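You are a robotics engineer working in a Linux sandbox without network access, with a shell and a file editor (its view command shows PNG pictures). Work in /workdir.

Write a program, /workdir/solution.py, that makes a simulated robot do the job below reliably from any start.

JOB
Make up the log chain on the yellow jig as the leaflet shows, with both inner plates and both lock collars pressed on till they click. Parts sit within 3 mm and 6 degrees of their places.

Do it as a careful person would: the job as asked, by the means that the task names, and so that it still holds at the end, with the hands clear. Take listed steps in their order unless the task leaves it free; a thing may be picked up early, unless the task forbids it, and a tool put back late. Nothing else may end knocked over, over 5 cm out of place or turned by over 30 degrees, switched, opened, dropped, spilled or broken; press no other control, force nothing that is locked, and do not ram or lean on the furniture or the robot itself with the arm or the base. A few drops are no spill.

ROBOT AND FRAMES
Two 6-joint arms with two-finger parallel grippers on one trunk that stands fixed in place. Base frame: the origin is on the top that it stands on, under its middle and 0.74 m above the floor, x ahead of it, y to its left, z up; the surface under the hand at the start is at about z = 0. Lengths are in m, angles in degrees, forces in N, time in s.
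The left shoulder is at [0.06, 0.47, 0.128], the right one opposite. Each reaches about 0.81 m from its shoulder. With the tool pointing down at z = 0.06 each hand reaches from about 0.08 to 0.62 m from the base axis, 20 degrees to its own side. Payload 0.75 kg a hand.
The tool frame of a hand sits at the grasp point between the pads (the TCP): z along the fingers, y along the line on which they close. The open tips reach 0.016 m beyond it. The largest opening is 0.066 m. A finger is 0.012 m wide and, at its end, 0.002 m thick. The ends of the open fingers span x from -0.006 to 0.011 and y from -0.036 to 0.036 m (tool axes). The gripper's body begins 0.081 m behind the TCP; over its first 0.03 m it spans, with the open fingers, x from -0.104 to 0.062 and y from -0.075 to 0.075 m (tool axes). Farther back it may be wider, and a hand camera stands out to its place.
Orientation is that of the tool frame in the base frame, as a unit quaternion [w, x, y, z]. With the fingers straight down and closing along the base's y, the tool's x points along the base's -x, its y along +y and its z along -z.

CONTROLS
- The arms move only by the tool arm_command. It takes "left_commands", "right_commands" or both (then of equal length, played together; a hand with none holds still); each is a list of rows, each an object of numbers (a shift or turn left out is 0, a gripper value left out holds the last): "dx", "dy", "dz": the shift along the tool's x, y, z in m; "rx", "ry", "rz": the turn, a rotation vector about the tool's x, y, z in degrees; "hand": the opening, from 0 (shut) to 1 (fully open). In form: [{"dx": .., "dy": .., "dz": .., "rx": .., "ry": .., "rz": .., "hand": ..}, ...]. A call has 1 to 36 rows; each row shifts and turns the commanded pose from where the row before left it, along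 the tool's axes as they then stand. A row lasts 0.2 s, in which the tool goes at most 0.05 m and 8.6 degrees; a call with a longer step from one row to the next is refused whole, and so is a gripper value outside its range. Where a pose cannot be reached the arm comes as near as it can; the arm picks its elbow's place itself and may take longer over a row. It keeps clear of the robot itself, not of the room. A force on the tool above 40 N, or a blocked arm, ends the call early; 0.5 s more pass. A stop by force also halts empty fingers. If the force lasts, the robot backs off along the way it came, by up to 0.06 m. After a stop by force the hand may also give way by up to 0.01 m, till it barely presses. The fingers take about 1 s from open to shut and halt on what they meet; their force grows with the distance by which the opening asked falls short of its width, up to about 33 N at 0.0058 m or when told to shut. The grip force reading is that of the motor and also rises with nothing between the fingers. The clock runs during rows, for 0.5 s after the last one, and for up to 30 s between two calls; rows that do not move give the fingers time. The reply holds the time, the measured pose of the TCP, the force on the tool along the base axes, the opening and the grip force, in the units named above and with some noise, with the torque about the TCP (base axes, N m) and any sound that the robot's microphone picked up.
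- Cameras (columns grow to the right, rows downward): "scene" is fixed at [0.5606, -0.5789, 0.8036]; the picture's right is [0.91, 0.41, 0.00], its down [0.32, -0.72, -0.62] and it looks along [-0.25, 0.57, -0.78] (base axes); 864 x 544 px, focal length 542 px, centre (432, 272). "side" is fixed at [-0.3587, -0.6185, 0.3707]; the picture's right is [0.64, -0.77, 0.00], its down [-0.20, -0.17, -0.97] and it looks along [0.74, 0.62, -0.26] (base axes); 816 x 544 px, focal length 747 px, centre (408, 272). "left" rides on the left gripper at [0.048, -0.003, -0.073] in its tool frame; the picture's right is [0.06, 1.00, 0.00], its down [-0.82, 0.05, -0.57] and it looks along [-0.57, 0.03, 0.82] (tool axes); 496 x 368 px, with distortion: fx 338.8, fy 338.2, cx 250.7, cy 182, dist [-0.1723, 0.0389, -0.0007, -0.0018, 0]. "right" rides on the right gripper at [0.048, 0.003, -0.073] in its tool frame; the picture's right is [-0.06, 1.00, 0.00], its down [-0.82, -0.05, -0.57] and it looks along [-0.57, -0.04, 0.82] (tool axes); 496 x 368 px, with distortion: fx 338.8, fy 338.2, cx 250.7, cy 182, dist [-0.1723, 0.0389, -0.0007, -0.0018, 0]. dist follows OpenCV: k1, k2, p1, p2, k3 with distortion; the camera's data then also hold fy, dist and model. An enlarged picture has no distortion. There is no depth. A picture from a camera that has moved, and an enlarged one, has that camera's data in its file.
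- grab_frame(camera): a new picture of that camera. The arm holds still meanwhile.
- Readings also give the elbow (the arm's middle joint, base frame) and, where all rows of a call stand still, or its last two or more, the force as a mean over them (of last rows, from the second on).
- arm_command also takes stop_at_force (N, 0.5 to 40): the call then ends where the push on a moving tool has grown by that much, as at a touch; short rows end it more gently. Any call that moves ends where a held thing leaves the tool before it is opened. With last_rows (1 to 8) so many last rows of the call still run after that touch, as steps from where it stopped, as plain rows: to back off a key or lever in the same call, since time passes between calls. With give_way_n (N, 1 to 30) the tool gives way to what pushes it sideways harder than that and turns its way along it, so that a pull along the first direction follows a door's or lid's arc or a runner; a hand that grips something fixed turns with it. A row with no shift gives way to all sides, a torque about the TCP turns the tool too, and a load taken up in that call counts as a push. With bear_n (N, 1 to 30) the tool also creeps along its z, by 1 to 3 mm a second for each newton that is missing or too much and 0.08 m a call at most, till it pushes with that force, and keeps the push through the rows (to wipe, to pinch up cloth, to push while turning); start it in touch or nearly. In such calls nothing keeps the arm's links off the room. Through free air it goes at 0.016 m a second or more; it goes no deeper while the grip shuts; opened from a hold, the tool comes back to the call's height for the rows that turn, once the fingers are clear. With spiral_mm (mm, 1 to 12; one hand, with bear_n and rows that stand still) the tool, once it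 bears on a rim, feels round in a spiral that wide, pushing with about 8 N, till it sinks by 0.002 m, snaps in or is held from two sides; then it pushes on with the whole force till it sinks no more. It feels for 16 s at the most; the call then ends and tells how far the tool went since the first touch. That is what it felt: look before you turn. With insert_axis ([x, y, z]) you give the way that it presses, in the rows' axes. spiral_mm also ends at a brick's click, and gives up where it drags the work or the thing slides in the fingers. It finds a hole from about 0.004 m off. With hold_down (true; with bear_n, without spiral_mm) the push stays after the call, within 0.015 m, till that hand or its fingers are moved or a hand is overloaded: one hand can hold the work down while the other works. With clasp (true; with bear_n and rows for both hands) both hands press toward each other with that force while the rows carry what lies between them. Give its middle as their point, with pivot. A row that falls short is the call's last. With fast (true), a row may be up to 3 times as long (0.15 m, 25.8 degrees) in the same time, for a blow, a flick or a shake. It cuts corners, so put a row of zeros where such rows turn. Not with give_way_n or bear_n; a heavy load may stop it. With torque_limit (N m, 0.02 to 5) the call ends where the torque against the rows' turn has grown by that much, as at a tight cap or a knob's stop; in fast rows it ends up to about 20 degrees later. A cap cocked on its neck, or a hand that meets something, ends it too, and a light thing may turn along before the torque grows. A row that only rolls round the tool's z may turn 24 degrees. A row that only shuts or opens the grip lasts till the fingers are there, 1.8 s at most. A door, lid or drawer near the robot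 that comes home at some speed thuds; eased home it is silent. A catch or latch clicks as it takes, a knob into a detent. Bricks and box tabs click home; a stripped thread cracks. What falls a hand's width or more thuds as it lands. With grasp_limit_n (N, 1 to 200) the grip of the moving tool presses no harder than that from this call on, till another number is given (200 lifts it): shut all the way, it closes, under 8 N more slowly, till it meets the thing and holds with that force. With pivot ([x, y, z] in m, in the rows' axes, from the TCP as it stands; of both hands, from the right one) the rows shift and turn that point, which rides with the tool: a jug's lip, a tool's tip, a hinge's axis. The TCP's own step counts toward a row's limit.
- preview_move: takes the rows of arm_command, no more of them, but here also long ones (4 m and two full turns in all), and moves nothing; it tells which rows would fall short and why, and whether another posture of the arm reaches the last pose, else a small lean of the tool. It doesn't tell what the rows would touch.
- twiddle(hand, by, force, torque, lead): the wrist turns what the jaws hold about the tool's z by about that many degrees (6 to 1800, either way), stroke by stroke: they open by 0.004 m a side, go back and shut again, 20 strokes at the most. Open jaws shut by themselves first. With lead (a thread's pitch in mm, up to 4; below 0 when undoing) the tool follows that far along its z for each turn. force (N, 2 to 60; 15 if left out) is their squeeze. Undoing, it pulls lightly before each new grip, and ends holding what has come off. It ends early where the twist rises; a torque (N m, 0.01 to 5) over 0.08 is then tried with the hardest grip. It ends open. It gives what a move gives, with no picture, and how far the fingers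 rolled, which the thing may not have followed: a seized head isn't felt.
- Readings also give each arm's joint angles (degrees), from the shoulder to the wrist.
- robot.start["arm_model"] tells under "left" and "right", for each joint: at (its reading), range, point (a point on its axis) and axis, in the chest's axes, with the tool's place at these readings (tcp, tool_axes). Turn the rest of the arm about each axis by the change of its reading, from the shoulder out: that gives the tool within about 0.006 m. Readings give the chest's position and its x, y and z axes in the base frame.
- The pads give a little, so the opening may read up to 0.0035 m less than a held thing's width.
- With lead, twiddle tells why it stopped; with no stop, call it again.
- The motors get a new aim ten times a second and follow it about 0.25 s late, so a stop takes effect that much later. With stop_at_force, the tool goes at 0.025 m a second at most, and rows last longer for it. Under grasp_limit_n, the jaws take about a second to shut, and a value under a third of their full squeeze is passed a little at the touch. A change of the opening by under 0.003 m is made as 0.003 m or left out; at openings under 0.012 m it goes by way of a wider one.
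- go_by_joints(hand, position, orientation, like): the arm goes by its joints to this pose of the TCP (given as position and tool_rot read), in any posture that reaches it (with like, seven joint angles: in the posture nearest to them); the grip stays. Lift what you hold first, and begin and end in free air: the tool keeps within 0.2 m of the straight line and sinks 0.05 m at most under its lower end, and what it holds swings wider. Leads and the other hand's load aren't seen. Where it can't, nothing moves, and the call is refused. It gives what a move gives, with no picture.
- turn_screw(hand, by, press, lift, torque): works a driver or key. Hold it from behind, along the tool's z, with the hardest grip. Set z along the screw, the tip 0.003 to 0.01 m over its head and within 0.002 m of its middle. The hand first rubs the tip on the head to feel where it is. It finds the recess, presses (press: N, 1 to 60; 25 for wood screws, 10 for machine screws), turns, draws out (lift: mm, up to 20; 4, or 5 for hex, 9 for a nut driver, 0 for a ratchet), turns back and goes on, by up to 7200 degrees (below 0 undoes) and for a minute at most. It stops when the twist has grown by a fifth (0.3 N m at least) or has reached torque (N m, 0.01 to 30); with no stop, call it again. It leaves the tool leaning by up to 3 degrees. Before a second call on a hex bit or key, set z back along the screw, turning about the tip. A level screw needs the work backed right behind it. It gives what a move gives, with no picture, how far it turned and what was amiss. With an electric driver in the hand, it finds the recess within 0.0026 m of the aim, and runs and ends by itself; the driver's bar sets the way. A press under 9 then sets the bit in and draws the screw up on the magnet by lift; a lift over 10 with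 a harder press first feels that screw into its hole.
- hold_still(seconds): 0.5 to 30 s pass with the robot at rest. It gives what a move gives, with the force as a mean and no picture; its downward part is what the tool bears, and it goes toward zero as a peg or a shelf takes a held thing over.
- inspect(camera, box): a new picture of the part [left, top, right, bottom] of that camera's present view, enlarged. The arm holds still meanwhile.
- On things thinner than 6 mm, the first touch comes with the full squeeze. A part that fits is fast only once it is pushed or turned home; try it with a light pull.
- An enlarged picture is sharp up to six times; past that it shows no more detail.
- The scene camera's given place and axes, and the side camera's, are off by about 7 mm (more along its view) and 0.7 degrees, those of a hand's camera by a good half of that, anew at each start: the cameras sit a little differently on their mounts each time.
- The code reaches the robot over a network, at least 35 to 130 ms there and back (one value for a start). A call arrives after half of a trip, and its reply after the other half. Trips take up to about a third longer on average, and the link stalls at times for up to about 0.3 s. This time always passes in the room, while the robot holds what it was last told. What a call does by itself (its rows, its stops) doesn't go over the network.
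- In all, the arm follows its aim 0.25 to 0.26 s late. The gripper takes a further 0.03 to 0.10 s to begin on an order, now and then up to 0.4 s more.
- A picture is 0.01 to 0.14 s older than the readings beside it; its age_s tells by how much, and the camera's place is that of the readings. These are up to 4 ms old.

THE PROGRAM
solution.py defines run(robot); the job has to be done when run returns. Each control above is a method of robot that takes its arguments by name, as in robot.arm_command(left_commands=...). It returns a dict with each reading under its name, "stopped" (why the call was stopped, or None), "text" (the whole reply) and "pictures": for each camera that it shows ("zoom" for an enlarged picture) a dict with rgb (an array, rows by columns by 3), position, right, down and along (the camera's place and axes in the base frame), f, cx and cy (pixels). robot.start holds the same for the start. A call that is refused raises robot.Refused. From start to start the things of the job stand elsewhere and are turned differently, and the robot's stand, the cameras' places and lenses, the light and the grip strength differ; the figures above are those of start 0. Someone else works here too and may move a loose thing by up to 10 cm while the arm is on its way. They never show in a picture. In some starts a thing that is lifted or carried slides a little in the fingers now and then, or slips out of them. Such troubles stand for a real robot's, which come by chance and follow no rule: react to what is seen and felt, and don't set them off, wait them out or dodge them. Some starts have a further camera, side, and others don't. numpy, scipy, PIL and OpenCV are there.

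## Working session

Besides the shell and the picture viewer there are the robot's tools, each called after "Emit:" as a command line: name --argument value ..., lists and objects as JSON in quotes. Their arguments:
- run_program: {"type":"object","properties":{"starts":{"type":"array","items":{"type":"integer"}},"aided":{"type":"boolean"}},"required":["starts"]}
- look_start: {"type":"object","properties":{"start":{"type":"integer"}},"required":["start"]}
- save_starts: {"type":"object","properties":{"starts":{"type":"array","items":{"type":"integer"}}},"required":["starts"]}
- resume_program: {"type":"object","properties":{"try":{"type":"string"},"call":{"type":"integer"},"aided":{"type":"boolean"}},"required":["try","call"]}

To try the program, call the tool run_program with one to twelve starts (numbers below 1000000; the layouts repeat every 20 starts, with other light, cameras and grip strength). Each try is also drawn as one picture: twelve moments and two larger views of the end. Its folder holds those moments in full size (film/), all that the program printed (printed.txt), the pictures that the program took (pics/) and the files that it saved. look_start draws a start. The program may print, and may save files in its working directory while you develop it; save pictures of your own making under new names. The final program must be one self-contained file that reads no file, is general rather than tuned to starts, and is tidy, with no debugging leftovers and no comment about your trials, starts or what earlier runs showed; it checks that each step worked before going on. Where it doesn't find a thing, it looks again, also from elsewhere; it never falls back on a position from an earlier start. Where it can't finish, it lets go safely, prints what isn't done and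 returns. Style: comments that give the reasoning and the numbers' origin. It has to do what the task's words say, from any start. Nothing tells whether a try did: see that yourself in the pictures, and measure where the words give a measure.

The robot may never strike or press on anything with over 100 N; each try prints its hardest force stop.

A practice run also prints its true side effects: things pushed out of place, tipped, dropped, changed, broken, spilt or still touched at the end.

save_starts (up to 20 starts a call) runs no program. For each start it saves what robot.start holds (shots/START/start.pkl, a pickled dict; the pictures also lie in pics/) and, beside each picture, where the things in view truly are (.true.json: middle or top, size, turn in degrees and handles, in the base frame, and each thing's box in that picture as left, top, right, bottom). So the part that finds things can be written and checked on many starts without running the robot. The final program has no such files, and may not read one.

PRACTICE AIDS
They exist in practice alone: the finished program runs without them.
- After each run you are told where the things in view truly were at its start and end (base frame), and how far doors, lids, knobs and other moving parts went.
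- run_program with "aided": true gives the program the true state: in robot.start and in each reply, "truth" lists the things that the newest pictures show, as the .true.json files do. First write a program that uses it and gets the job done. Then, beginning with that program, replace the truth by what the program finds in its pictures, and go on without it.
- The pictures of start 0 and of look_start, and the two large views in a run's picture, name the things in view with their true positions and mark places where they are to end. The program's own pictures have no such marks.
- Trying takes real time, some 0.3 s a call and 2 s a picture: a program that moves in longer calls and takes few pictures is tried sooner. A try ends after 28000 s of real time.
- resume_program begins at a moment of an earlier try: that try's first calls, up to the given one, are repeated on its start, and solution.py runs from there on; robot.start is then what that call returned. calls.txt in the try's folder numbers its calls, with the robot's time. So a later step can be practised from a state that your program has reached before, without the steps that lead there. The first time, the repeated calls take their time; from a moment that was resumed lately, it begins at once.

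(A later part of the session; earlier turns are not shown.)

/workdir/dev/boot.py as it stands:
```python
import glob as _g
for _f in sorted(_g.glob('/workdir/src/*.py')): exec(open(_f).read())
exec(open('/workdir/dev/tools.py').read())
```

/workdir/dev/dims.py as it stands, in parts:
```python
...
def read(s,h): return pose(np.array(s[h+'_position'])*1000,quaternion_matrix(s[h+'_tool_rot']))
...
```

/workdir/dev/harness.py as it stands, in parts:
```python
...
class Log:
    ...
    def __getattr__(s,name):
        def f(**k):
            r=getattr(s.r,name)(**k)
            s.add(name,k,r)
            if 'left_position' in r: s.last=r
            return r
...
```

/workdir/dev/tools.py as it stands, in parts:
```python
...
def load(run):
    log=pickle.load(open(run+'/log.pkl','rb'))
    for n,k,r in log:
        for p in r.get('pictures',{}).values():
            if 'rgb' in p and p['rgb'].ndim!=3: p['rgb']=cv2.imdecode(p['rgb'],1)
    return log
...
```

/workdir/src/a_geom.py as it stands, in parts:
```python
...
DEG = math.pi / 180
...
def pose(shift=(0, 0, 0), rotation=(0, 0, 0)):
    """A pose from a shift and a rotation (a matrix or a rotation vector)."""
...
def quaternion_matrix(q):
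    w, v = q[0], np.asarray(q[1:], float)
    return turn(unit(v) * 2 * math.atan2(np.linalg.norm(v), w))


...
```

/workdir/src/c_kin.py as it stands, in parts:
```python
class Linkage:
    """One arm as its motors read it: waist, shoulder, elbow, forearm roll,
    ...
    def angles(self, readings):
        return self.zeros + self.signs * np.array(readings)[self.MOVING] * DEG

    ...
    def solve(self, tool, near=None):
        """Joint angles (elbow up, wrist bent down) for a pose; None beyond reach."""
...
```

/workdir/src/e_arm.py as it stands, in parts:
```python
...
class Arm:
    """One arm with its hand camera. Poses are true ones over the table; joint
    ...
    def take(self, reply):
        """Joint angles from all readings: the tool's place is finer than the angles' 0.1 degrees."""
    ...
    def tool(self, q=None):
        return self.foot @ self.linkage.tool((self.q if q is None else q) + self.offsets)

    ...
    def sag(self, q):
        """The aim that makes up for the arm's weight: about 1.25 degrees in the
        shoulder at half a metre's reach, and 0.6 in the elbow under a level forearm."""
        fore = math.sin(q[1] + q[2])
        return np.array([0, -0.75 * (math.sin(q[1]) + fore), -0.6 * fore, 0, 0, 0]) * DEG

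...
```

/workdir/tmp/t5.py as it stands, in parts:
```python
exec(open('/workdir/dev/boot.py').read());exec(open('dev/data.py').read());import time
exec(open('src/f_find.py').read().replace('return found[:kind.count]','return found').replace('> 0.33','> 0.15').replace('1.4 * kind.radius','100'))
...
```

```bash
cd /workdir; head -42 runs/015_start8/trace.txt | cut -c1-200; echo ...; grep -n -B8 -A3 'left the tool' runs/015_start8/trace.txt | head -24 | cut -c1-200; echo; head -22 runs/015_start19/trace.txt | cut -c1-200;  grep -n -B12 -A12 '##.*44 N' runs/015_start19/trace.txt | cut -c1-200
```

```text
24 37s calibrated left 16 1.55
57 86s calibrated right 18 1.29
80 105s === advance pin link 1
80 105s grip 0.74 left [240. 132.  29.] lean 0 partlean 0 gap 41.60 tips 0.00 q [-62.  27. 100.  -3.  50.  25.] cpu 0.04
82 167s  close [('pin li', 0.81, 239.8, 131.4, 28.5, 0)]
82 167s grip 0.57 left [240. 131.  29.] lean 0 partlean 0 gap 41.60 tips -0.00 q [-62.  27. 100.  -3.  50.  25.] cpu 0.01
85 174s  settle 0.50
90 179s  lower short 0.83 miss 0.83 F [-1.   2.8 13.2]
91 180s  gap 0 -> 31.50 32.8
93 182s  in hand 0.74 [ 5.24  0.09 15.74] [ -0.34  -0.1  -57.29] gap 31.50
93 182s placing (np.float64(0.66), array([355.,  23.,  12.]))
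95 187s  settle 3.41
96 187s  in hand 0.74 [ 5.17  0.1  15.76] [ -0.28  -0.07 -57.3 ] gap 31.50
96 187s  chain 0.69 [] drift [ 0.41 -0.03  0.19] [ 0.06  0.08 -0.11]
96 187s  sight off [ 2.49 -0.95 16.99  2.64 -0.96 16.22]
101 203s  settle 0.39
102 203s  in hand 0.75 [ 5.22  0.11 15.72] [ -0.3   -0.08 -57.29] gap 31.50
102 203s  chain 0.67 [] drift [0.36 0.04 0.21] [-0.04 -0.02 -0.04]
102 203s  sight off [-0.17 -0.17  5.91 -0.21 -0.17  5.89]
105 206s  lower short 1.81 miss 1.20 F [-0.1  0.7 -0.4]
105 206s !!! setback it stops 6 mm over its seat
106 208s === advance pin link 1
106 208s placing (np.float64(0.66), array([355.,  23.,  12.]))
108 212s  settle 3.30
109 212s  in hand 0.73 [ 5.15  0.07 15.77] [ -0.26  -0.02 -57.3 ] gap 31.50
109 212s  chain 0.68 [] drift [ 0.51 -0.14  0.22] [ 0.07  0.07 -0.1 ]
109 212s  sight off [ 2.32 -0.27 16.1   2.46 -0.27 15.38]
113 224s  settle 0.30
114 224s  in hand 0.72 [ 5.19  0.12 15.71] [ -0.27  -0.08 -57.3 ] gap 31.50
114 224s  chain 0.68 [] drift [ 0.33 -0.09 -0.09] [-0.02  0.01 -0.06]
114 224s  sight off [ 0.14 -0.65  7.14  0.16 -0.65  7.19]
118 236s  settle 0.67
119 236s  in hand 0.72 [ 5.2   0.13 15.74] [ -0.29  -0.09 -57.29] gap 31.50
119 236s  chain 0.69 [] drift [ 0.23  0.24 -0.01] [-0.01 -0.01 -0.06]
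119 236s  sight off [-0.18 -1.12  7.65 -0.55 -1.12  7.67]
120 240s  settle 0.24
121 240s  in hand 0.75 [ 5.19  0.11 15.75] [ -0.28  -0.08 -57.3 ] gap 31.50
121 240s  chain 0.68 [] drift [0.35 0.04 0.09] [-0.03 -0.02 -0.04]
121 240s  sight off [-0.23 -0.11  6.56 -0.59 -0.11  6.66]
125 244s  lower short 0.70 miss 0.28 F [ 2.1 -1.6  4.1]
125 244s !!! setback it stops 5 mm over its seat
126 246s === advance pin link 1
...
88-168 312s  lower short 0.53 miss 0.51 F [-0.7  2.3  4. ]
89-168 312s !!! setback it stops 5 mm over its seat
90-169 314s === advance pin link 1
91-169 314s placing (np.float64(0.66), array([355.,  23.,  12.]))
92-171 318s  settle 1.82
93-172 318s  in hand 0.74 [ 5.14  0.15 15.81] [ -0.26  -0.11 -57.3 ] gap 31.50
94-172 318s  chain 0.68 [] drift [ 0.33 -0.12  0.21] [ 0.06  0.04 -0.1 ]
95-172 318s  sight off [ 0.34 -1.05 17.05  1.   -1.06 16.14]
96:174 321s   ## stopped in row 5 (left hand): the held thing left the tool; the commanded pose is now the measured one []
97:175 323s !!! setback stopped in row 5 (left hand): the held thing left the tool; the commanded pose is now the measured one
98-176 326s === advance pin link 1
99-244 464s !!! setback no pin link is to be seen
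100-244 464s === advance pin link 1

24 38s calibrated left 18 1.87
57 87s calibrated right 18 1.41
80 107s === advance pin link 1
80 107s grip 1.30 left [396. 237.  28.] lean 0 partlean 0 gap 41.60 tips -0.00 q [-33.  31.  94.  -1.  56. -89.] cpu 0.05
82 167s  close [('pin li', 0.71, 395.4, 237.0, 28.5, 0), ('lock c', 0.6, 473.3, 215.4, 6.0, 0), ('roller', -0.27, 360.9, 159.3, 11.4, 0), ('shim', -0.44, 366.5, 156.6, 9.8, 48)]
82 167s grip 1.33 left [395. 237.  29.] lean 0 partlean 0 gap 41.60 tips 0.00 q [-33.  31.  94.  -1.  56. -89.] cpu 0.02
86 176s  settle 1.71
91 181s  lower short 0.92 miss 1.17 F [-1.   0.8 15.1]
92 182s  gap 0 -> 31.40 32.8
94 184s  in hand 0.75 [ 3.61  0.16 15.68] [  0.29  -0.09 -57.29] gap 31.40
94 184s placing (np.float64(1.32), array([358., -31.,  12.]))
96 190s  settle 3.76
97 190s  in hand 0.80 [ 3.35  0.08 15.73] [  0.38  -0.03 -57.29] gap 31.40
97 190s  chain 0.69 [] drift [ 0.22 -0.63 -0.15] [ 0.3  -0.04  0.11]
97 190s  sight off [ 3.79 -0.76 19.21  4.05 -0.76 17.98]
100 200s  settle 0.51
101 200s  in hand 0.79 [ 3.31  0.09 15.74] [  0.42  -0.02 -57.29] gap 31.40
101 200s  chain 0.67 [] drift [ 0.11 -0.9  -0.22] [ 0.32 -0.16  0.08]
101 200s  sight off [0.33 0.65 6.11 0.22 0.65 6.11]
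106 215s  settle 0.31
107 215s  in hand 0.79 [ 3.34  0.08 15.71] [  1.07  -0.04 -57.29] gap 31.40
107 215s  chain 0.68 [] drift [ 0.1  -1.28 -0.11] [ 0.36 -0.09  0.07]
136-242 495s  settle 3.22
137-243 495s  in hand 0.77 [ 3.96  0.03 16.09] [ -3.72   1.25 -57.16] gap 31.40
138-243 495s  chain 0.66 [] drift [-0.03 -1.32 -0.03] [ 0.35 -0.16  0.02]
139-243 495s  sight off [-2.77  1.85 15.32 -1.77  1.54  8.75]
140-248 511s  settle 4.50
141-249 511s  in hand 0.75 [ 3.95  0.01 16.1 ] [ -3.44   1.1  -57.18] gap 31.40
142-249 511s  chain 0.67 [] drift [-0.02 -1.18 -0.03] [ 0.32 -0.16 -0.01]
143-249 511s  sight off [-2.2   2.88  5.9  -2.47  2.88  6.18]
144-254 526s  settle 76.55
145-255 526s  in hand 0.74 [ 3.89  0.06 15.89] [ -2.41   0.83 -57.24] gap 31.40
146-255 526s  chain 0.72 [] drift [-0.01 -1.93 -0.02] [ 0.23  0.03 -0.1 ]
147-255 526s  sight off [-37.65  66.13   0.92 -38.26  66.14   0.75]
148:256 526s   ## stopped in row 10 (left hand): the force on the tool passed its limit at 44 N (the readings are from after the stop); the commanded pose is now the measured one []
149-257 530s !!! setback stopped in row 10 (left hand): the force on the tool passed its limit at 44 N (the readings are from after the stop); the commanded pose is now the measured one
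150-258 533s === advance pin link 1
151-258 533s placing (np.float64(1.08), array([358., -31.,  12.]))
152-262 550s !!! setback a pose was out of reach
153-263 552s === advance pin link 1
154-263 552s placing (np.float64(1.08), array([358., -31.,  12.]))
155-267 574s !!! setback a pose was out of reach
156-268 576s === advance pin link 1
157-268 576s placing (np.float64(1.08), array([358., -31.,  12.]))
158-272 598s !!! setback a pose was out of reach
159-273 600s === advance pin link 1
160-273 600s placing (np.float64(1.08), array([358., -31.,  12.]))
```

```bash
cd /workdir && sed -n 22,136p runs/015_start19/trace.txt | grep -v 'in hand\|chain' | cut -c1-120 | tail -48; cat > tmp/t6.py <<'E'
exec(open('/workdir/dev/boot.py').read());exec(open('dev/data.py').read());import time
run='runs/015_start19'
log=load(run);K=Linkage(log[0][2],'left')
for i in range(232,258):
    n,k,r=log[i]
    if n!='inspect':
        rows=k.get('left_commands',[])
        print(i,n,len(rows),r['clock'],np.array(r['left_position'])*1000,(K.angles(r['left_joint angles'])/DEG).round(1),r['left_force'],r['text'][:60].replace('\n','|'))
E
export OPENBLAS_NUM_THREADS=1; python3 tmp/t6.py
```

```text
146 291s  sight off [ 1.73  0.59 17.42  1.91  0.58 15.95]
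151 306s  settle 2.05
152 306s  sight off [1.14 1.58 4.48 1.03 1.58 4.86]
156 319s  settle 0.51
157 319s  sight off [0.55 0.32 6.82 0.57 0.32 6.53]
161 323s  lower short 0.94 miss 0.30 F [ 1.5 -1.4  5.1]
161 323s !!! setback it stops 5 mm over its seat
162 325s === advance pin link 1
162 325s placing (np.float64(1.07), array([358., -31.,  12.]))
164 329s  settle 1.04
165 329s  sight off [ 0.85 -0.57 16.86  1.41 -0.63 13.78]
170 344s  settle 0.97
171 344s  sight off [ 1.47 -0.23  7.83  1.2  -0.23  7.56]
176 360s  settle 0.91
177 360s  sight off [ 0.85 -1.25  8.39  0.79 -1.25  8.82]
181 372s  settle 0.56
182 372s  sight off [-0.03 -0.15  6.7   0.06 -0.15  6.97]
185 375s  lower short 0.62 miss 0.68 F [ 5.3 -6.7  5.7]
185 375s !!! setback it stops 5 mm over its seat
186 378s === advance pin link 1
186 378s placing (np.float64(1.08), array([358., -31.,  12.]))
188 382s  settle 2.64
189 382s  sight off [ 1.83  1.12 16.73  2.53  1.04 13.34]
191 388s  settle 0.35
192 388s  sight off [ 0.42 -0.37  7.38  0.27 -0.37  7.35]
196 392s  lower short 0.75 miss 0.07 F [ 1.  -0.2  5.5]
196 392s !!! setback it stops 5 mm over its seat
197 394s === advance pin link 1
197 394s placing (np.float64(1.19), array([358., -31.,  12.]))
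199 398s  settle 1.92
200 398s  sight off [ 0.62  1.65 17.46  1.35  1.47 12.43]
205 413s  settle 0.65
206 413s  sight off [0.75 0.11 6.25 0.39 0.11 6.54]
211 429s  settle 0.50
212 429s  sight off [ 1.27 -0.07  6.88  1.11 -0.07  7.16]
217 444s  settle 5.33
218 444s  sight off [3.98 3.21 4.34 3.51 3.21 4.81]
223 460s  settle 1.37
224 460s  sight off [ 0.98 -1.34 10.71  1.16 -1.34 10.62]
229 475s  settle 1.04
230 475s  sight off [-0.28 -1.26 10.04 -0.29 -1.26  9.47]
233 484s  settle 0.16
234 484s  sight off [ 0.12 -0.4   7.41  0.16 -0.4   7.03]
239 489s  lower short 0.60 miss 1.06 F [ 1.1 -3.   6.7]
239 489s !!! setback it stops 5 mm over its seat
240 492s === advance pin link 1
240 492s placing (np.float64(1.4), array([358., -31.,  12.]))
242 495s  settle 3.22
232 arm_command 12 481.2 [358.3 -15.3  35.4] [ -58.1   64.8   29.6   -1.    87.4 -152.1] [1.1, -0.8, -0.1] clock: 481.2|left_position: [0.3583, -0.0153, 0.0354]|left_t
233 arm_command 12 484.3 [358.2 -16.2  35. ] [ -58.1   65.1   29.1   -1.    87.6 -152.2] [1.3, -1.3, -0.6] clock: 484.3|left_position: [0.3582, -0.0162, 0.035]|left_to
235 arm_command 4 485.9 [358.4 -16.7  31.7] [ -58.2   65.4   29.2   -1.    87.2 -152.3] [2.0, -3.3, 5.4] clock: 485.9|left_position: [0.3584, -0.0167, 0.0317]|left_t
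236 arm_command 1 486.7 [358.4 -16.8  31.7] [ -58.2   65.4   29.2   -0.9   87.2 -152.3] [3.2, -5.5, 6.2] clock: 486.7|left_position: [0.3584, -0.0168, 0.0317]|left_t
237 arm_command 1 487.6 [358.6 -17.1  31.6] [ -58.2   65.4   29.2   -0.9   87.  -152.3] [3.9, -5.3, 8.1] clock: 487.6|left_position: [0.3586, -0.0171, 0.0316]|left_t
238 arm_command 1 488.4 [358.6 -17.1  31.6] [ -58.2   65.3   29.3   -0.9   87.  -152.3] [2.4, -3.2, 7.0] clock: 488.4|left_position: [0.3586, -0.0171, 0.0316]|left_t
239 arm_command 1 489.2 [358.6 -17.2  31.6] [ -58.2   65.3   29.3   -0.9   87.  -152.3] [1.1, -3.0, 6.7] clock: 489.2|left_position: [0.3586, -0.0172, 0.0316]|left_t
240 arm_command 9 491.6 [350.3 -11.3  83.9] [ -58.4   59.9   29.7   -1.5   91.1 -151.9] [-2.1, 3.0, -4.0] clock: 491.6|left_position: [0.3503, -0.0113, 0.0839]|left_t
241 arm_command 4 493.1 [350.7 -14.   48.6] [ -58.4   61.3   33.7   -1.8   85.7 -151.9] [-2.6, 3.4, -0.6] clock: 493.1|left_position: [0.3507, -0.014, 0.0486]|left_to
242 arm_command 8 495.3 [355.7 -13.5  39.6] [ -57.9   61.9   34.4   -1.7   84.1 -151.4] [-0.1, 0.4, 0.5] clock: 495.3|left_position: [0.3557, -0.0135, 0.0396]|left_t
244 arm_command 12 498.6 [357.  -14.2  35.5] [ -58.7   69.5   20.7    0.5   95.1 -153.5] [1.5, -1.5, 0.4] clock: 498.6|left_position: [0.357, -0.0142, 0.0355]|left_to
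245 arm_command 12 501.6 [356.8 -14.4  32.9] [ -58.7   70.5   19.2    0.4   96.1 -153. ] [1.0, 2.4, 2.3] clock: 501.6|left_position: [0.3568, -0.0144, 0.0329]|left_t
246 arm_command 12 504.9 [356.  -14.9  34.1] [ -58.8   70.2   19.5    0.4   95.9 -153.2] [-1.7, 2.0, -1.1] clock: 504.9|left_position: [0.356, -0.0149, 0.0341]|left_to
247 arm_command 12 507.9 [356.7 -12.5  33.2] [ -58.6   70.3   19.6    0.4   96.2 -153. ] [-6.6, 10.9, -2.0] clock: 507.9|left_position: [0.3567, -0.0125, 0.0332]|left_t
248 arm_command 12 510.9 [355.8 -13.9  34.5] [ -58.8   69.4   21.     0.7   95.1 -153.3] [-6.4, 10.9, -3.2] clock: 510.9|left_position: [0.3558, -0.0139, 0.0345]|left_t
250 arm_command 12 514.1 [358.  -13.1  34.7] [ -58.6   68.9   21.9    0.6   94.3 -153.1] [-6.6, 11.9, -2.0] clock: 514.1|left_position: [0.358, -0.0131, 0.0347]|left_to
251 arm_command 12 517.2 [354.7 -11.7  34.5] [ -58.6   67.6   24.4    0.2   93.1 -152.7] [-7.1, 10.7, -2.4] clock: 517.2|left_position: [0.3547, -0.0117, 0.0345]|left_t
252 arm_command 12 520.2 [350.7  -6.   33.4] [ -58.7   64.9   29.9    0.3   90.4 -153.2] [-5.0, 10.3, -1.5] clock: 520.2|left_position: [0.3507, -0.006, 0.0334]|left_to
253 arm_command 12 523.2 [343.2   9.1  32.7] [ -58.6   59.2   40.9    0.4   84.8 -153.3] [-3.7, 9.6, 0.4] clock: 523.2|left_position: [0.3432, 0.0091, 0.0327]|left_to
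254 arm_command 13 526.5 [318.6  49.2  28.8] [ -58.6   47.8   62.8    0.5   73.3 -153.6] [-3.7, 7.5, 8.8] clock: 526.5|left_position: [0.3186, 0.0492, 0.0288]|left_to
256 arm_command 15 529.3 [243.2 167.   16.1] [ -58.5   24.6  104.8   -0.6   52.2 -151.5] [-2.6, 5.7, 11.6] clock: 529.3|left_position: [0.2432, 0.167, 0.0161]|left_too
257 go_by_joints 0 530.2 [243.3 166.8  16.1] [ -58.5   24.6  104.8   -0.6   52.1 -151.5] [0.5, -1.3, -1.8] clock: 530.2|left_position: [0.2433, 0.1668, 0.0161]|left_to
```

```bash
cd /workdir && sed -n 80,86p runs/015_start8/calls.txt | cut -c1-150; cat > tmp/t6.py <<'E'
exec(open('/workdir/dev/boot.py').read());exec(open('dev/data.py').read());import time
run=sys.argv[1]
log=load(run)
class R: start=log[0][2]
A={s:Arm(R,s) for s in('left','right')};cmd={}
for i,(n,k,r) in enumerate(log[:int(sys.argv[3])]):
    if n=='go_by_joints':
        cmd[k['hand']]=pose(np.array(k['position'])*1000,quaternion_matrix(k['orientation']))
    if n=='arm_command':
        s='left' if 'left_commands' in k else 'right';a=A[s]
        for row in k[s+'_commands']: cmd[s]=cmd[s]@pose([row.get(x,0)*1000 for x in('dx','dy','dz')],[row.get(x,0)*DEG for x in('rx','ry','rz')])
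        a.take(r);aim=a.linkage.solve(cmd[s],a.q)
        if i>=int(sys.argv[2]): print(i,len(k[s+'_commands']),'pos',a.linkage.tool(a.q)[:3,3].round(1),'q',(a.q/DEG).round(2),'lag-sag',((aim-a.q-a.sag(a.q))/DEG).round(2))
E
export OPENBLAS_NUM_THREADS=1; python3 tmp/t6.py runs/015_start8 83 146
```

```text
80 135.2 s inspect
81 167.3 s arm_command
82 167.4 s inspect
83 170.0 s arm_command
84 172.2 s arm_command
85 174.5 s arm_command
86 174.5 s inspect
83 5 pos [233.9 125.1  50.8] q [-61.94  23.3   98.66  -3.09  55.04  24.14] lag-sag [-0.23  0.62 -0.35 -0.09 -0.05  0.44]
84 8 pos [236.2 121.7  42.2] q [-61.91  24.41  99.    -3.11  52.79  24.93] lag-sag [-0.28  0.78  0.15 -0.09  0.1  -0.34]
85 8 pos [232.8 123.4  36.3] q [-62.25  25.06  99.33  -3.11  52.78  24.65] lag-sag [-0.22  0.91 -0.03 -0.17  0.2  -0.41]
87 7 pos [232.7 122.8  18.9] q [-62.27  27.08 100.3   -3.28  49.79  24.76] lag-sag [-0.17  0.94  0.13 -0.03 -0.02 -0.45]
88 1 pos [232.7 122.9  18.7] q [-62.27  27.1  100.31  -3.28  49.79  24.76] lag-sag [-0.18  1.08  0.19 -0.03 -0.24 -0.45]
89 1 pos [232.7 122.8  18.7] q [-62.28  27.08 100.35  -3.25  49.71  24.75] lag-sag [-0.16  1.23  0.22 -0.06 -0.36 -0.44]
90 1 pos [232.8 122.9  18.6] q [-62.27  27.09 100.35  -3.27  49.7   24.76] lag-sag [-0.18  1.28  0.24 -0.04 -0.44 -0.45]
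91 2 pos [232.7 122.7  18.6] q [-62.35  27.07 100.39  -3.12  49.59  24.64] lag-sag [-0.1   1.31  0.21 -0.19 -0.34 -0.33]
92 6 pos [231.6 126.1  40.5] q [-62.33  24.22  99.61  -2.78  53.47  24.33] lag-sag [ 0.01 -0.6  -0.83 -0.31  0.2   0.3 ]
94 12 pos [347.4  13.3  58. ] q [-56.69  50.3   52.46  -3.2   73.96  33.44] lag-sag [ 0.26  0.68 -0.04 -0.19 -0.31  0.26]
95 8 pos [352.3  13.7  47.7] q [-56.22  51.1   53.04  -3.25  72.22  34.19] lag-sag [-0.22  0.58  0.45 -0.15 -0.35 -0.48]
97 12 pos [348.2  14.8  37.7] q [-56.52  51.56  54.16  -3.27  71.36  33.56] lag-sag [-0.11  0.96 -0.31 -0.24  0.13 -0.16]
98 12 pos [350.1  13.7  36.7] q [-56.41  52.13  53.3   -3.27  71.76  33.87] lag-sag [-0.11  0.76 -0.2  -0.33  0.21 -0.14]
99 12 pos [349.7  14.1  35.9] q [-56.42  52.16  53.4   -3.29  71.77  34.15] lag-sag [-0.1   0.59 -0.23 -0.37  0.25 -0.42]
100 12 pos [348.9  13.4  38. ] q [-56.43  52.13  53.04  -3.59  72.23  33.74] lag-sag [-0.09  0.38  0.14 -0.15 -0.13 -0.28]
101 12 pos [349.6  14.3  36.4] q [-56.32  52.02  53.58  -3.56  71.65  33.97] lag-sag [-0.19  0.35 -0.14 -0.02  0.17 -0.41]
103 4 pos [348.6  13.8  36.3] q [-56.57  52.02  53.58  -3.19  71.66  33.65] lag-sag [-0.04  0.52  0.01 -0.19 -0.24 -0.18]
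104 1 pos [349.5  12.8  36.1] q [-56.57  52.04  53.6   -3.14  71.25  33.65] lag-sag [-0.04  0.66  0.19 -0.24 -0.18 -0.18]
105 1 pos [349.4  12.8  35.9] q [-56.58  52.07  53.58  -3.15  71.26  33.65] lag-sag [-0.03  0.67  0.24 -0.24 -0.27 -0.17]
106 9 pos [347.4  16.2  88.7] q [-56.53  49.4   48.07  -3.08  80.45  33.55] lag-sag [ 0.01 -0.62 -1.31 -0.05  0.56  0.07]
107 4 pos [350.6  12.8  58.9] q [-56.53  50.35  52.2   -2.94  73.67  33.65] lag-sag [ 0.09  0.64  0.2  -0.4   0.01  0.06]
108 8 pos [352.1  14.5  46.8] q [-56.25  50.98  53.43  -3.09  71.93  34.17] lag-sag [-0.2   0.71  0.04 -0.26 -0.03 -0.44]
110 12 pos [349.1  13.7  37.6] q [-56.5   51.83  53.67  -3.29  71.54  33.87] lag-sag [-0.13  0.84 -0.28 -0.27  0.29 -0.47]
111 12 pos [349.3  12.3  39.4] q [-56.55  52.02  52.97  -3.31  72.05  33.66] lag-sag [-0.03  0.74  0.19 -0.26  0.01 -0.27]
112 12 pos [349.7  14.4  36.8] q [-56.4   52.06  53.41  -3.29  71.87  33.94] lag-sag [-0.06  0.63  0.14 -0.28 -0.   -0.37]
113 12 pos [350.   13.8  37.7] q [-56.41  52.03  53.28  -3.28  71.87  33.86] lag-sag [-0.07  0.58  0.23 -0.3  -0.01 -0.36]
115 12 pos [349.   14.3  36.6] q [-56.44  52.08  53.42  -3.36  71.91  33.87] lag-sag [-0.04  0.49  0.26 -0.26 -0.24 -0.38]
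116 12 pos [349.3  13.7  35.8] q [-56.46  52.09  53.56  -3.35  71.54  33.84] lag-sag [-0.02  0.35  0.2  -0.28 -0.05 -0.38]
117 12 pos [349.7  14.5  36.1] q [-56.36  52.04  53.59  -3.38  71.65  33.94] lag-sag [-0.08  0.21  0.14 -0.25 -0.03 -0.5 ]
118 12 pos [349.5  13.2  38.4] q [-56.45  52.    53.22  -3.39  71.9   33.46] lag-sag [-0.06  0.11  0.45 -0.22 -0.27 -0.14]
120 12 pos [349.5  14.2  37. ] q [-56.4   51.98  53.51  -3.37  71.75  33.48] lag-sag [-0.1   0.03  0.3  -0.24 -0.19 -0.16]
122 4 pos [349.2  14.1  35.1] q [-56.44  52.    53.87  -3.38  71.26  33.47] lag-sag [-0.07  0.26  0.25 -0.24 -0.25 -0.15]
123 1 pos [349.2  14.   34.8] q [-56.44  51.99  53.94  -3.38  71.15  33.47] lag-sag [-0.06  0.34  0.27 -0.24 -0.31 -0.15]
124 1 pos [349.2  14.   34.8] q [-56.44  51.99  53.94  -3.38  71.15  33.47] lag-sag [-0.06  0.4   0.34 -0.24 -0.45 -0.15]
125 1 pos [349.2  14.   34.8] q [-56.44  51.98  53.98  -3.38  71.09  33.47] lag-sag [-0.07  0.48  0.37 -0.24 -0.51 -0.15]
126 9 pos [346.5  17.   87.9] q [-56.49  49.42  48.18  -3.27  80.66  33.45] lag-sag [ 0.11 -0.68 -1.35 -0.08  0.53 -0.05]
127 4 pos [349.8  13.1  59.5] q [-56.52  50.19  52.39  -3.11  73.67  33.43] lag-sag [ 0.08  0.81 -0.01 -0.23  0.04  0.27]
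128 8 pos [351.2  13.5  47. ] q [-56.4   50.98  53.4   -3.08  71.89  33.94] lag-sag [-0.06  0.72  0.05 -0.26  0.05 -0.23]
130 12 pos [349.1  14.1  38.7] q [-56.38  51.81  53.5   -3.56  71.87  34.14] lag-sag [-0.08  0.81  0.01 -0.05 -0.02 -0.49]
131 12 pos [349.3  14.2  37.2] q [-56.44  51.84  53.74  -3.32  71.51  33.94] lag-sag [-0.04  0.84 -0.25 -0.15  0.28 -0.48]
133 4 pos [349.3  14.6  34.7] q [-56.43  51.89  54.14  -3.28  71.03  33.85] lag-sag [-0.05  1.05 -0.33 -0.19  0.18 -0.39]
134 1 pos [349.3  14.6  34.6] q [-56.43  51.88  54.18  -3.28  70.97  33.85] lag-sag [-0.05  1.11 -0.3  -0.19  0.12 -0.39]
135 1 pos [349.3  14.6  34.6] q [-56.45  51.88  54.18  -3.22  70.97  33.84] lag-sag [-0.03  1.16 -0.24 -0.26  0.01 -0.38]
136 1 pos [349.3  14.5  34.6] q [-56.48  51.88  54.17  -3.16  70.95  33.75] lag-sag [ 0.    1.2  -0.18 -0.32 -0.07 -0.29]
137 1 pos [349.3  14.5  34.6] q [-56.49  51.85  54.23  -3.16  70.88  33.75] lag-sag [ 0.    1.28 -0.18 -0.32 -0.1  -0.29]
138 9 pos [347.3  17.4  92.2] q [-56.51  49.    48.1   -2.98  80.78  33.74] lag-sag [ 0.08 -0.99 -0.89 -0.16  0.17 -0.02]
139 4 pos [349.8  13.4  58.8] q [-56.55  50.23  52.43  -2.99  73.68  33.72] lag-sag [ 0.11  0.74 -0.01 -0.36 -0.01 -0.02]
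140 8 pos [351.5  14.6  46.5] q [-56.3   50.82  53.78  -3.09  71.66  34.23] lag-sag [-0.15  0.86 -0.29 -0.26  0.23 -0.52]
142 12 pos [348.7  13.1  39.2] q [-56.5   51.8   53.43  -3.48  71.8   33.65] lag-sag [-0.09  0.99 -0.34 -0.06  0.28 -0.38]
143 12 pos [349.4  14.   37.5] q [-56.5   52.04  53.31  -3.17  71.97  33.67] lag-sag [-0.03  0.88 -0.27 -0.16  0.16 -0.25]
145 4 pos [349.4  13.7  34.6] q [-56.51  52.22  53.54  -3.16  71.49  33.67] lag-sag [-0.02  0.96 -0.16 -0.17  0.04 -0.25]
```

```bash
cd /workdir && ls && wc -l src/*.py dev/*.py && cat mk.sh && cat src/a_geom.py
```

```text
dev
mk.sh
pics
runs
shots
solution.py
src
start0
tmp
    98 src/a_geom.py
   428 src/b_vision.py
    66 src/c_kin.py
   174 src/d_parts.py
   300 src/e_arm.py
   157 src/f_find.py
   209 src/g_bench.py
   183 src/h_plan.py
   193 src/i_job.py
     3 dev/boot.py
    46 dev/data.py
   105 dev/dims.py
    47 dev/exp2.py
    19 dev/exp3.py
    47 dev/exp4.py
    24 dev/exp5.py
    76 dev/exp6.py
    10 dev/exp7.py
    96 dev/exp_head.py
    75 dev/harness.py
    35 dev/kin0.py
    22 dev/plot.py
    28 dev/tools.py
  2441 total
#!/bin/bash
cd /workdir; cat src/*.py dev/harness.py "$@" > solution.py; python3 -c "import solution"; rm -rf __pycache__
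import functools
import itertools
import math
from collections import namedtuple

import cv2
import numpy as np
from scipy.linalg import block_diag
from scipy.spatial import ConvexHull

# Lengths are in mm and angles in radians throughout; the robot's metres and
# degrees are converted where they come in and go out. A pose is a 4x4 matrix.
DEG = math.pi / 180
X, Y, Z = np.eye(3)
DOWN = np.diag([-1.0, 1, -1])            # the tool pointing down, its camera on the robot's side


def turn(vector):
    return cv2.Rodrigues(np.asarray(vector, float))[0]


def turn_of(matrix):
    """The rotation vector of a matrix (Rodrigues rounds tiny turns to zero)."""
    sine = np.array([matrix[2, 1] - matrix[1, 2], matrix[0, 2] - matrix[2, 0],
                     matrix[1, 0] - matrix[0, 1]]) / 2
    if np.linalg.norm(sine) < 1e-3 and np.trace(matrix[:3, :3]) > 0:
        return sine
    return cv2.Rodrigues(np.ascontiguousarray(matrix[:3, :3]))[0].ravel()


def pose(shift=(0, 0, 0), rotation=(0, 0, 0)):
    """A pose from a shift and a rotation (a matrix or a rotation vector)."""
    result = np.eye(4)
    rotation = np.asarray(rotation, float)
    result[:3, :3] = rotation if rotation.ndim == 2 else turn(rotation)
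    result[:3, 3] = shift
    return result


def inverse(t):
    return pose(-t[:3, :3].T @ t[:3, 3], t[:3, :3].T)


def carry(t, points):
    return np.asarray(points, float) @ t[:3, :3].T + t[:3, 3]


def six(t):
    """Shift and rotation vector of a pose, as one vector."""
    return np.r_[t[:3, 3], turn_of(t)]


def unit(v):
    return v / np.maximum(np.linalg.norm(v, axis=-1, keepdims=True), 1e-12)


def heading(v):
    return math.atan2(v[1], v[0])


def wrapped(angle, period=2 * math.pi):
    return (angle + period / 2) % period - period / 2


def nearest_rotation(matrix):
    u, _, v = np.linalg.svd(matrix)
    return u @ v


def quaternion_matrix(q):
    w, v = q[0], np.asarray(q[1:], float)
    return turn(unit(v) * 2 * math.atan2(np.linalg.norm(v), w))


def lifted(t, height):
    return pose(Z * height) @ t


def levelled(t, z, eye=None):
    """A pose made level and brought to a height: straight, or along the line to an eye."""
    ray = Z if eye is None else eye - t[:3, 3]
    return pose(t[:3, 3] + ray * (z - t[2, 3]) / ray[2], Z * heading(t[:3, 0]))


def apart(a, b):
    """The distance between two points as seen from above."""
    return math.hypot(a[0] - b[0], a[1] - b[1])


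def box_round(point, reach):
    return point + reach * np.array(list(itertools.product((-1, 1), (-1, 1), (0,))))


def lean_of(t):
    """How far a frame's z axis is from the vertical, pointing up or down."""
    return math.acos(min(1, abs(t[2, 2])))
```

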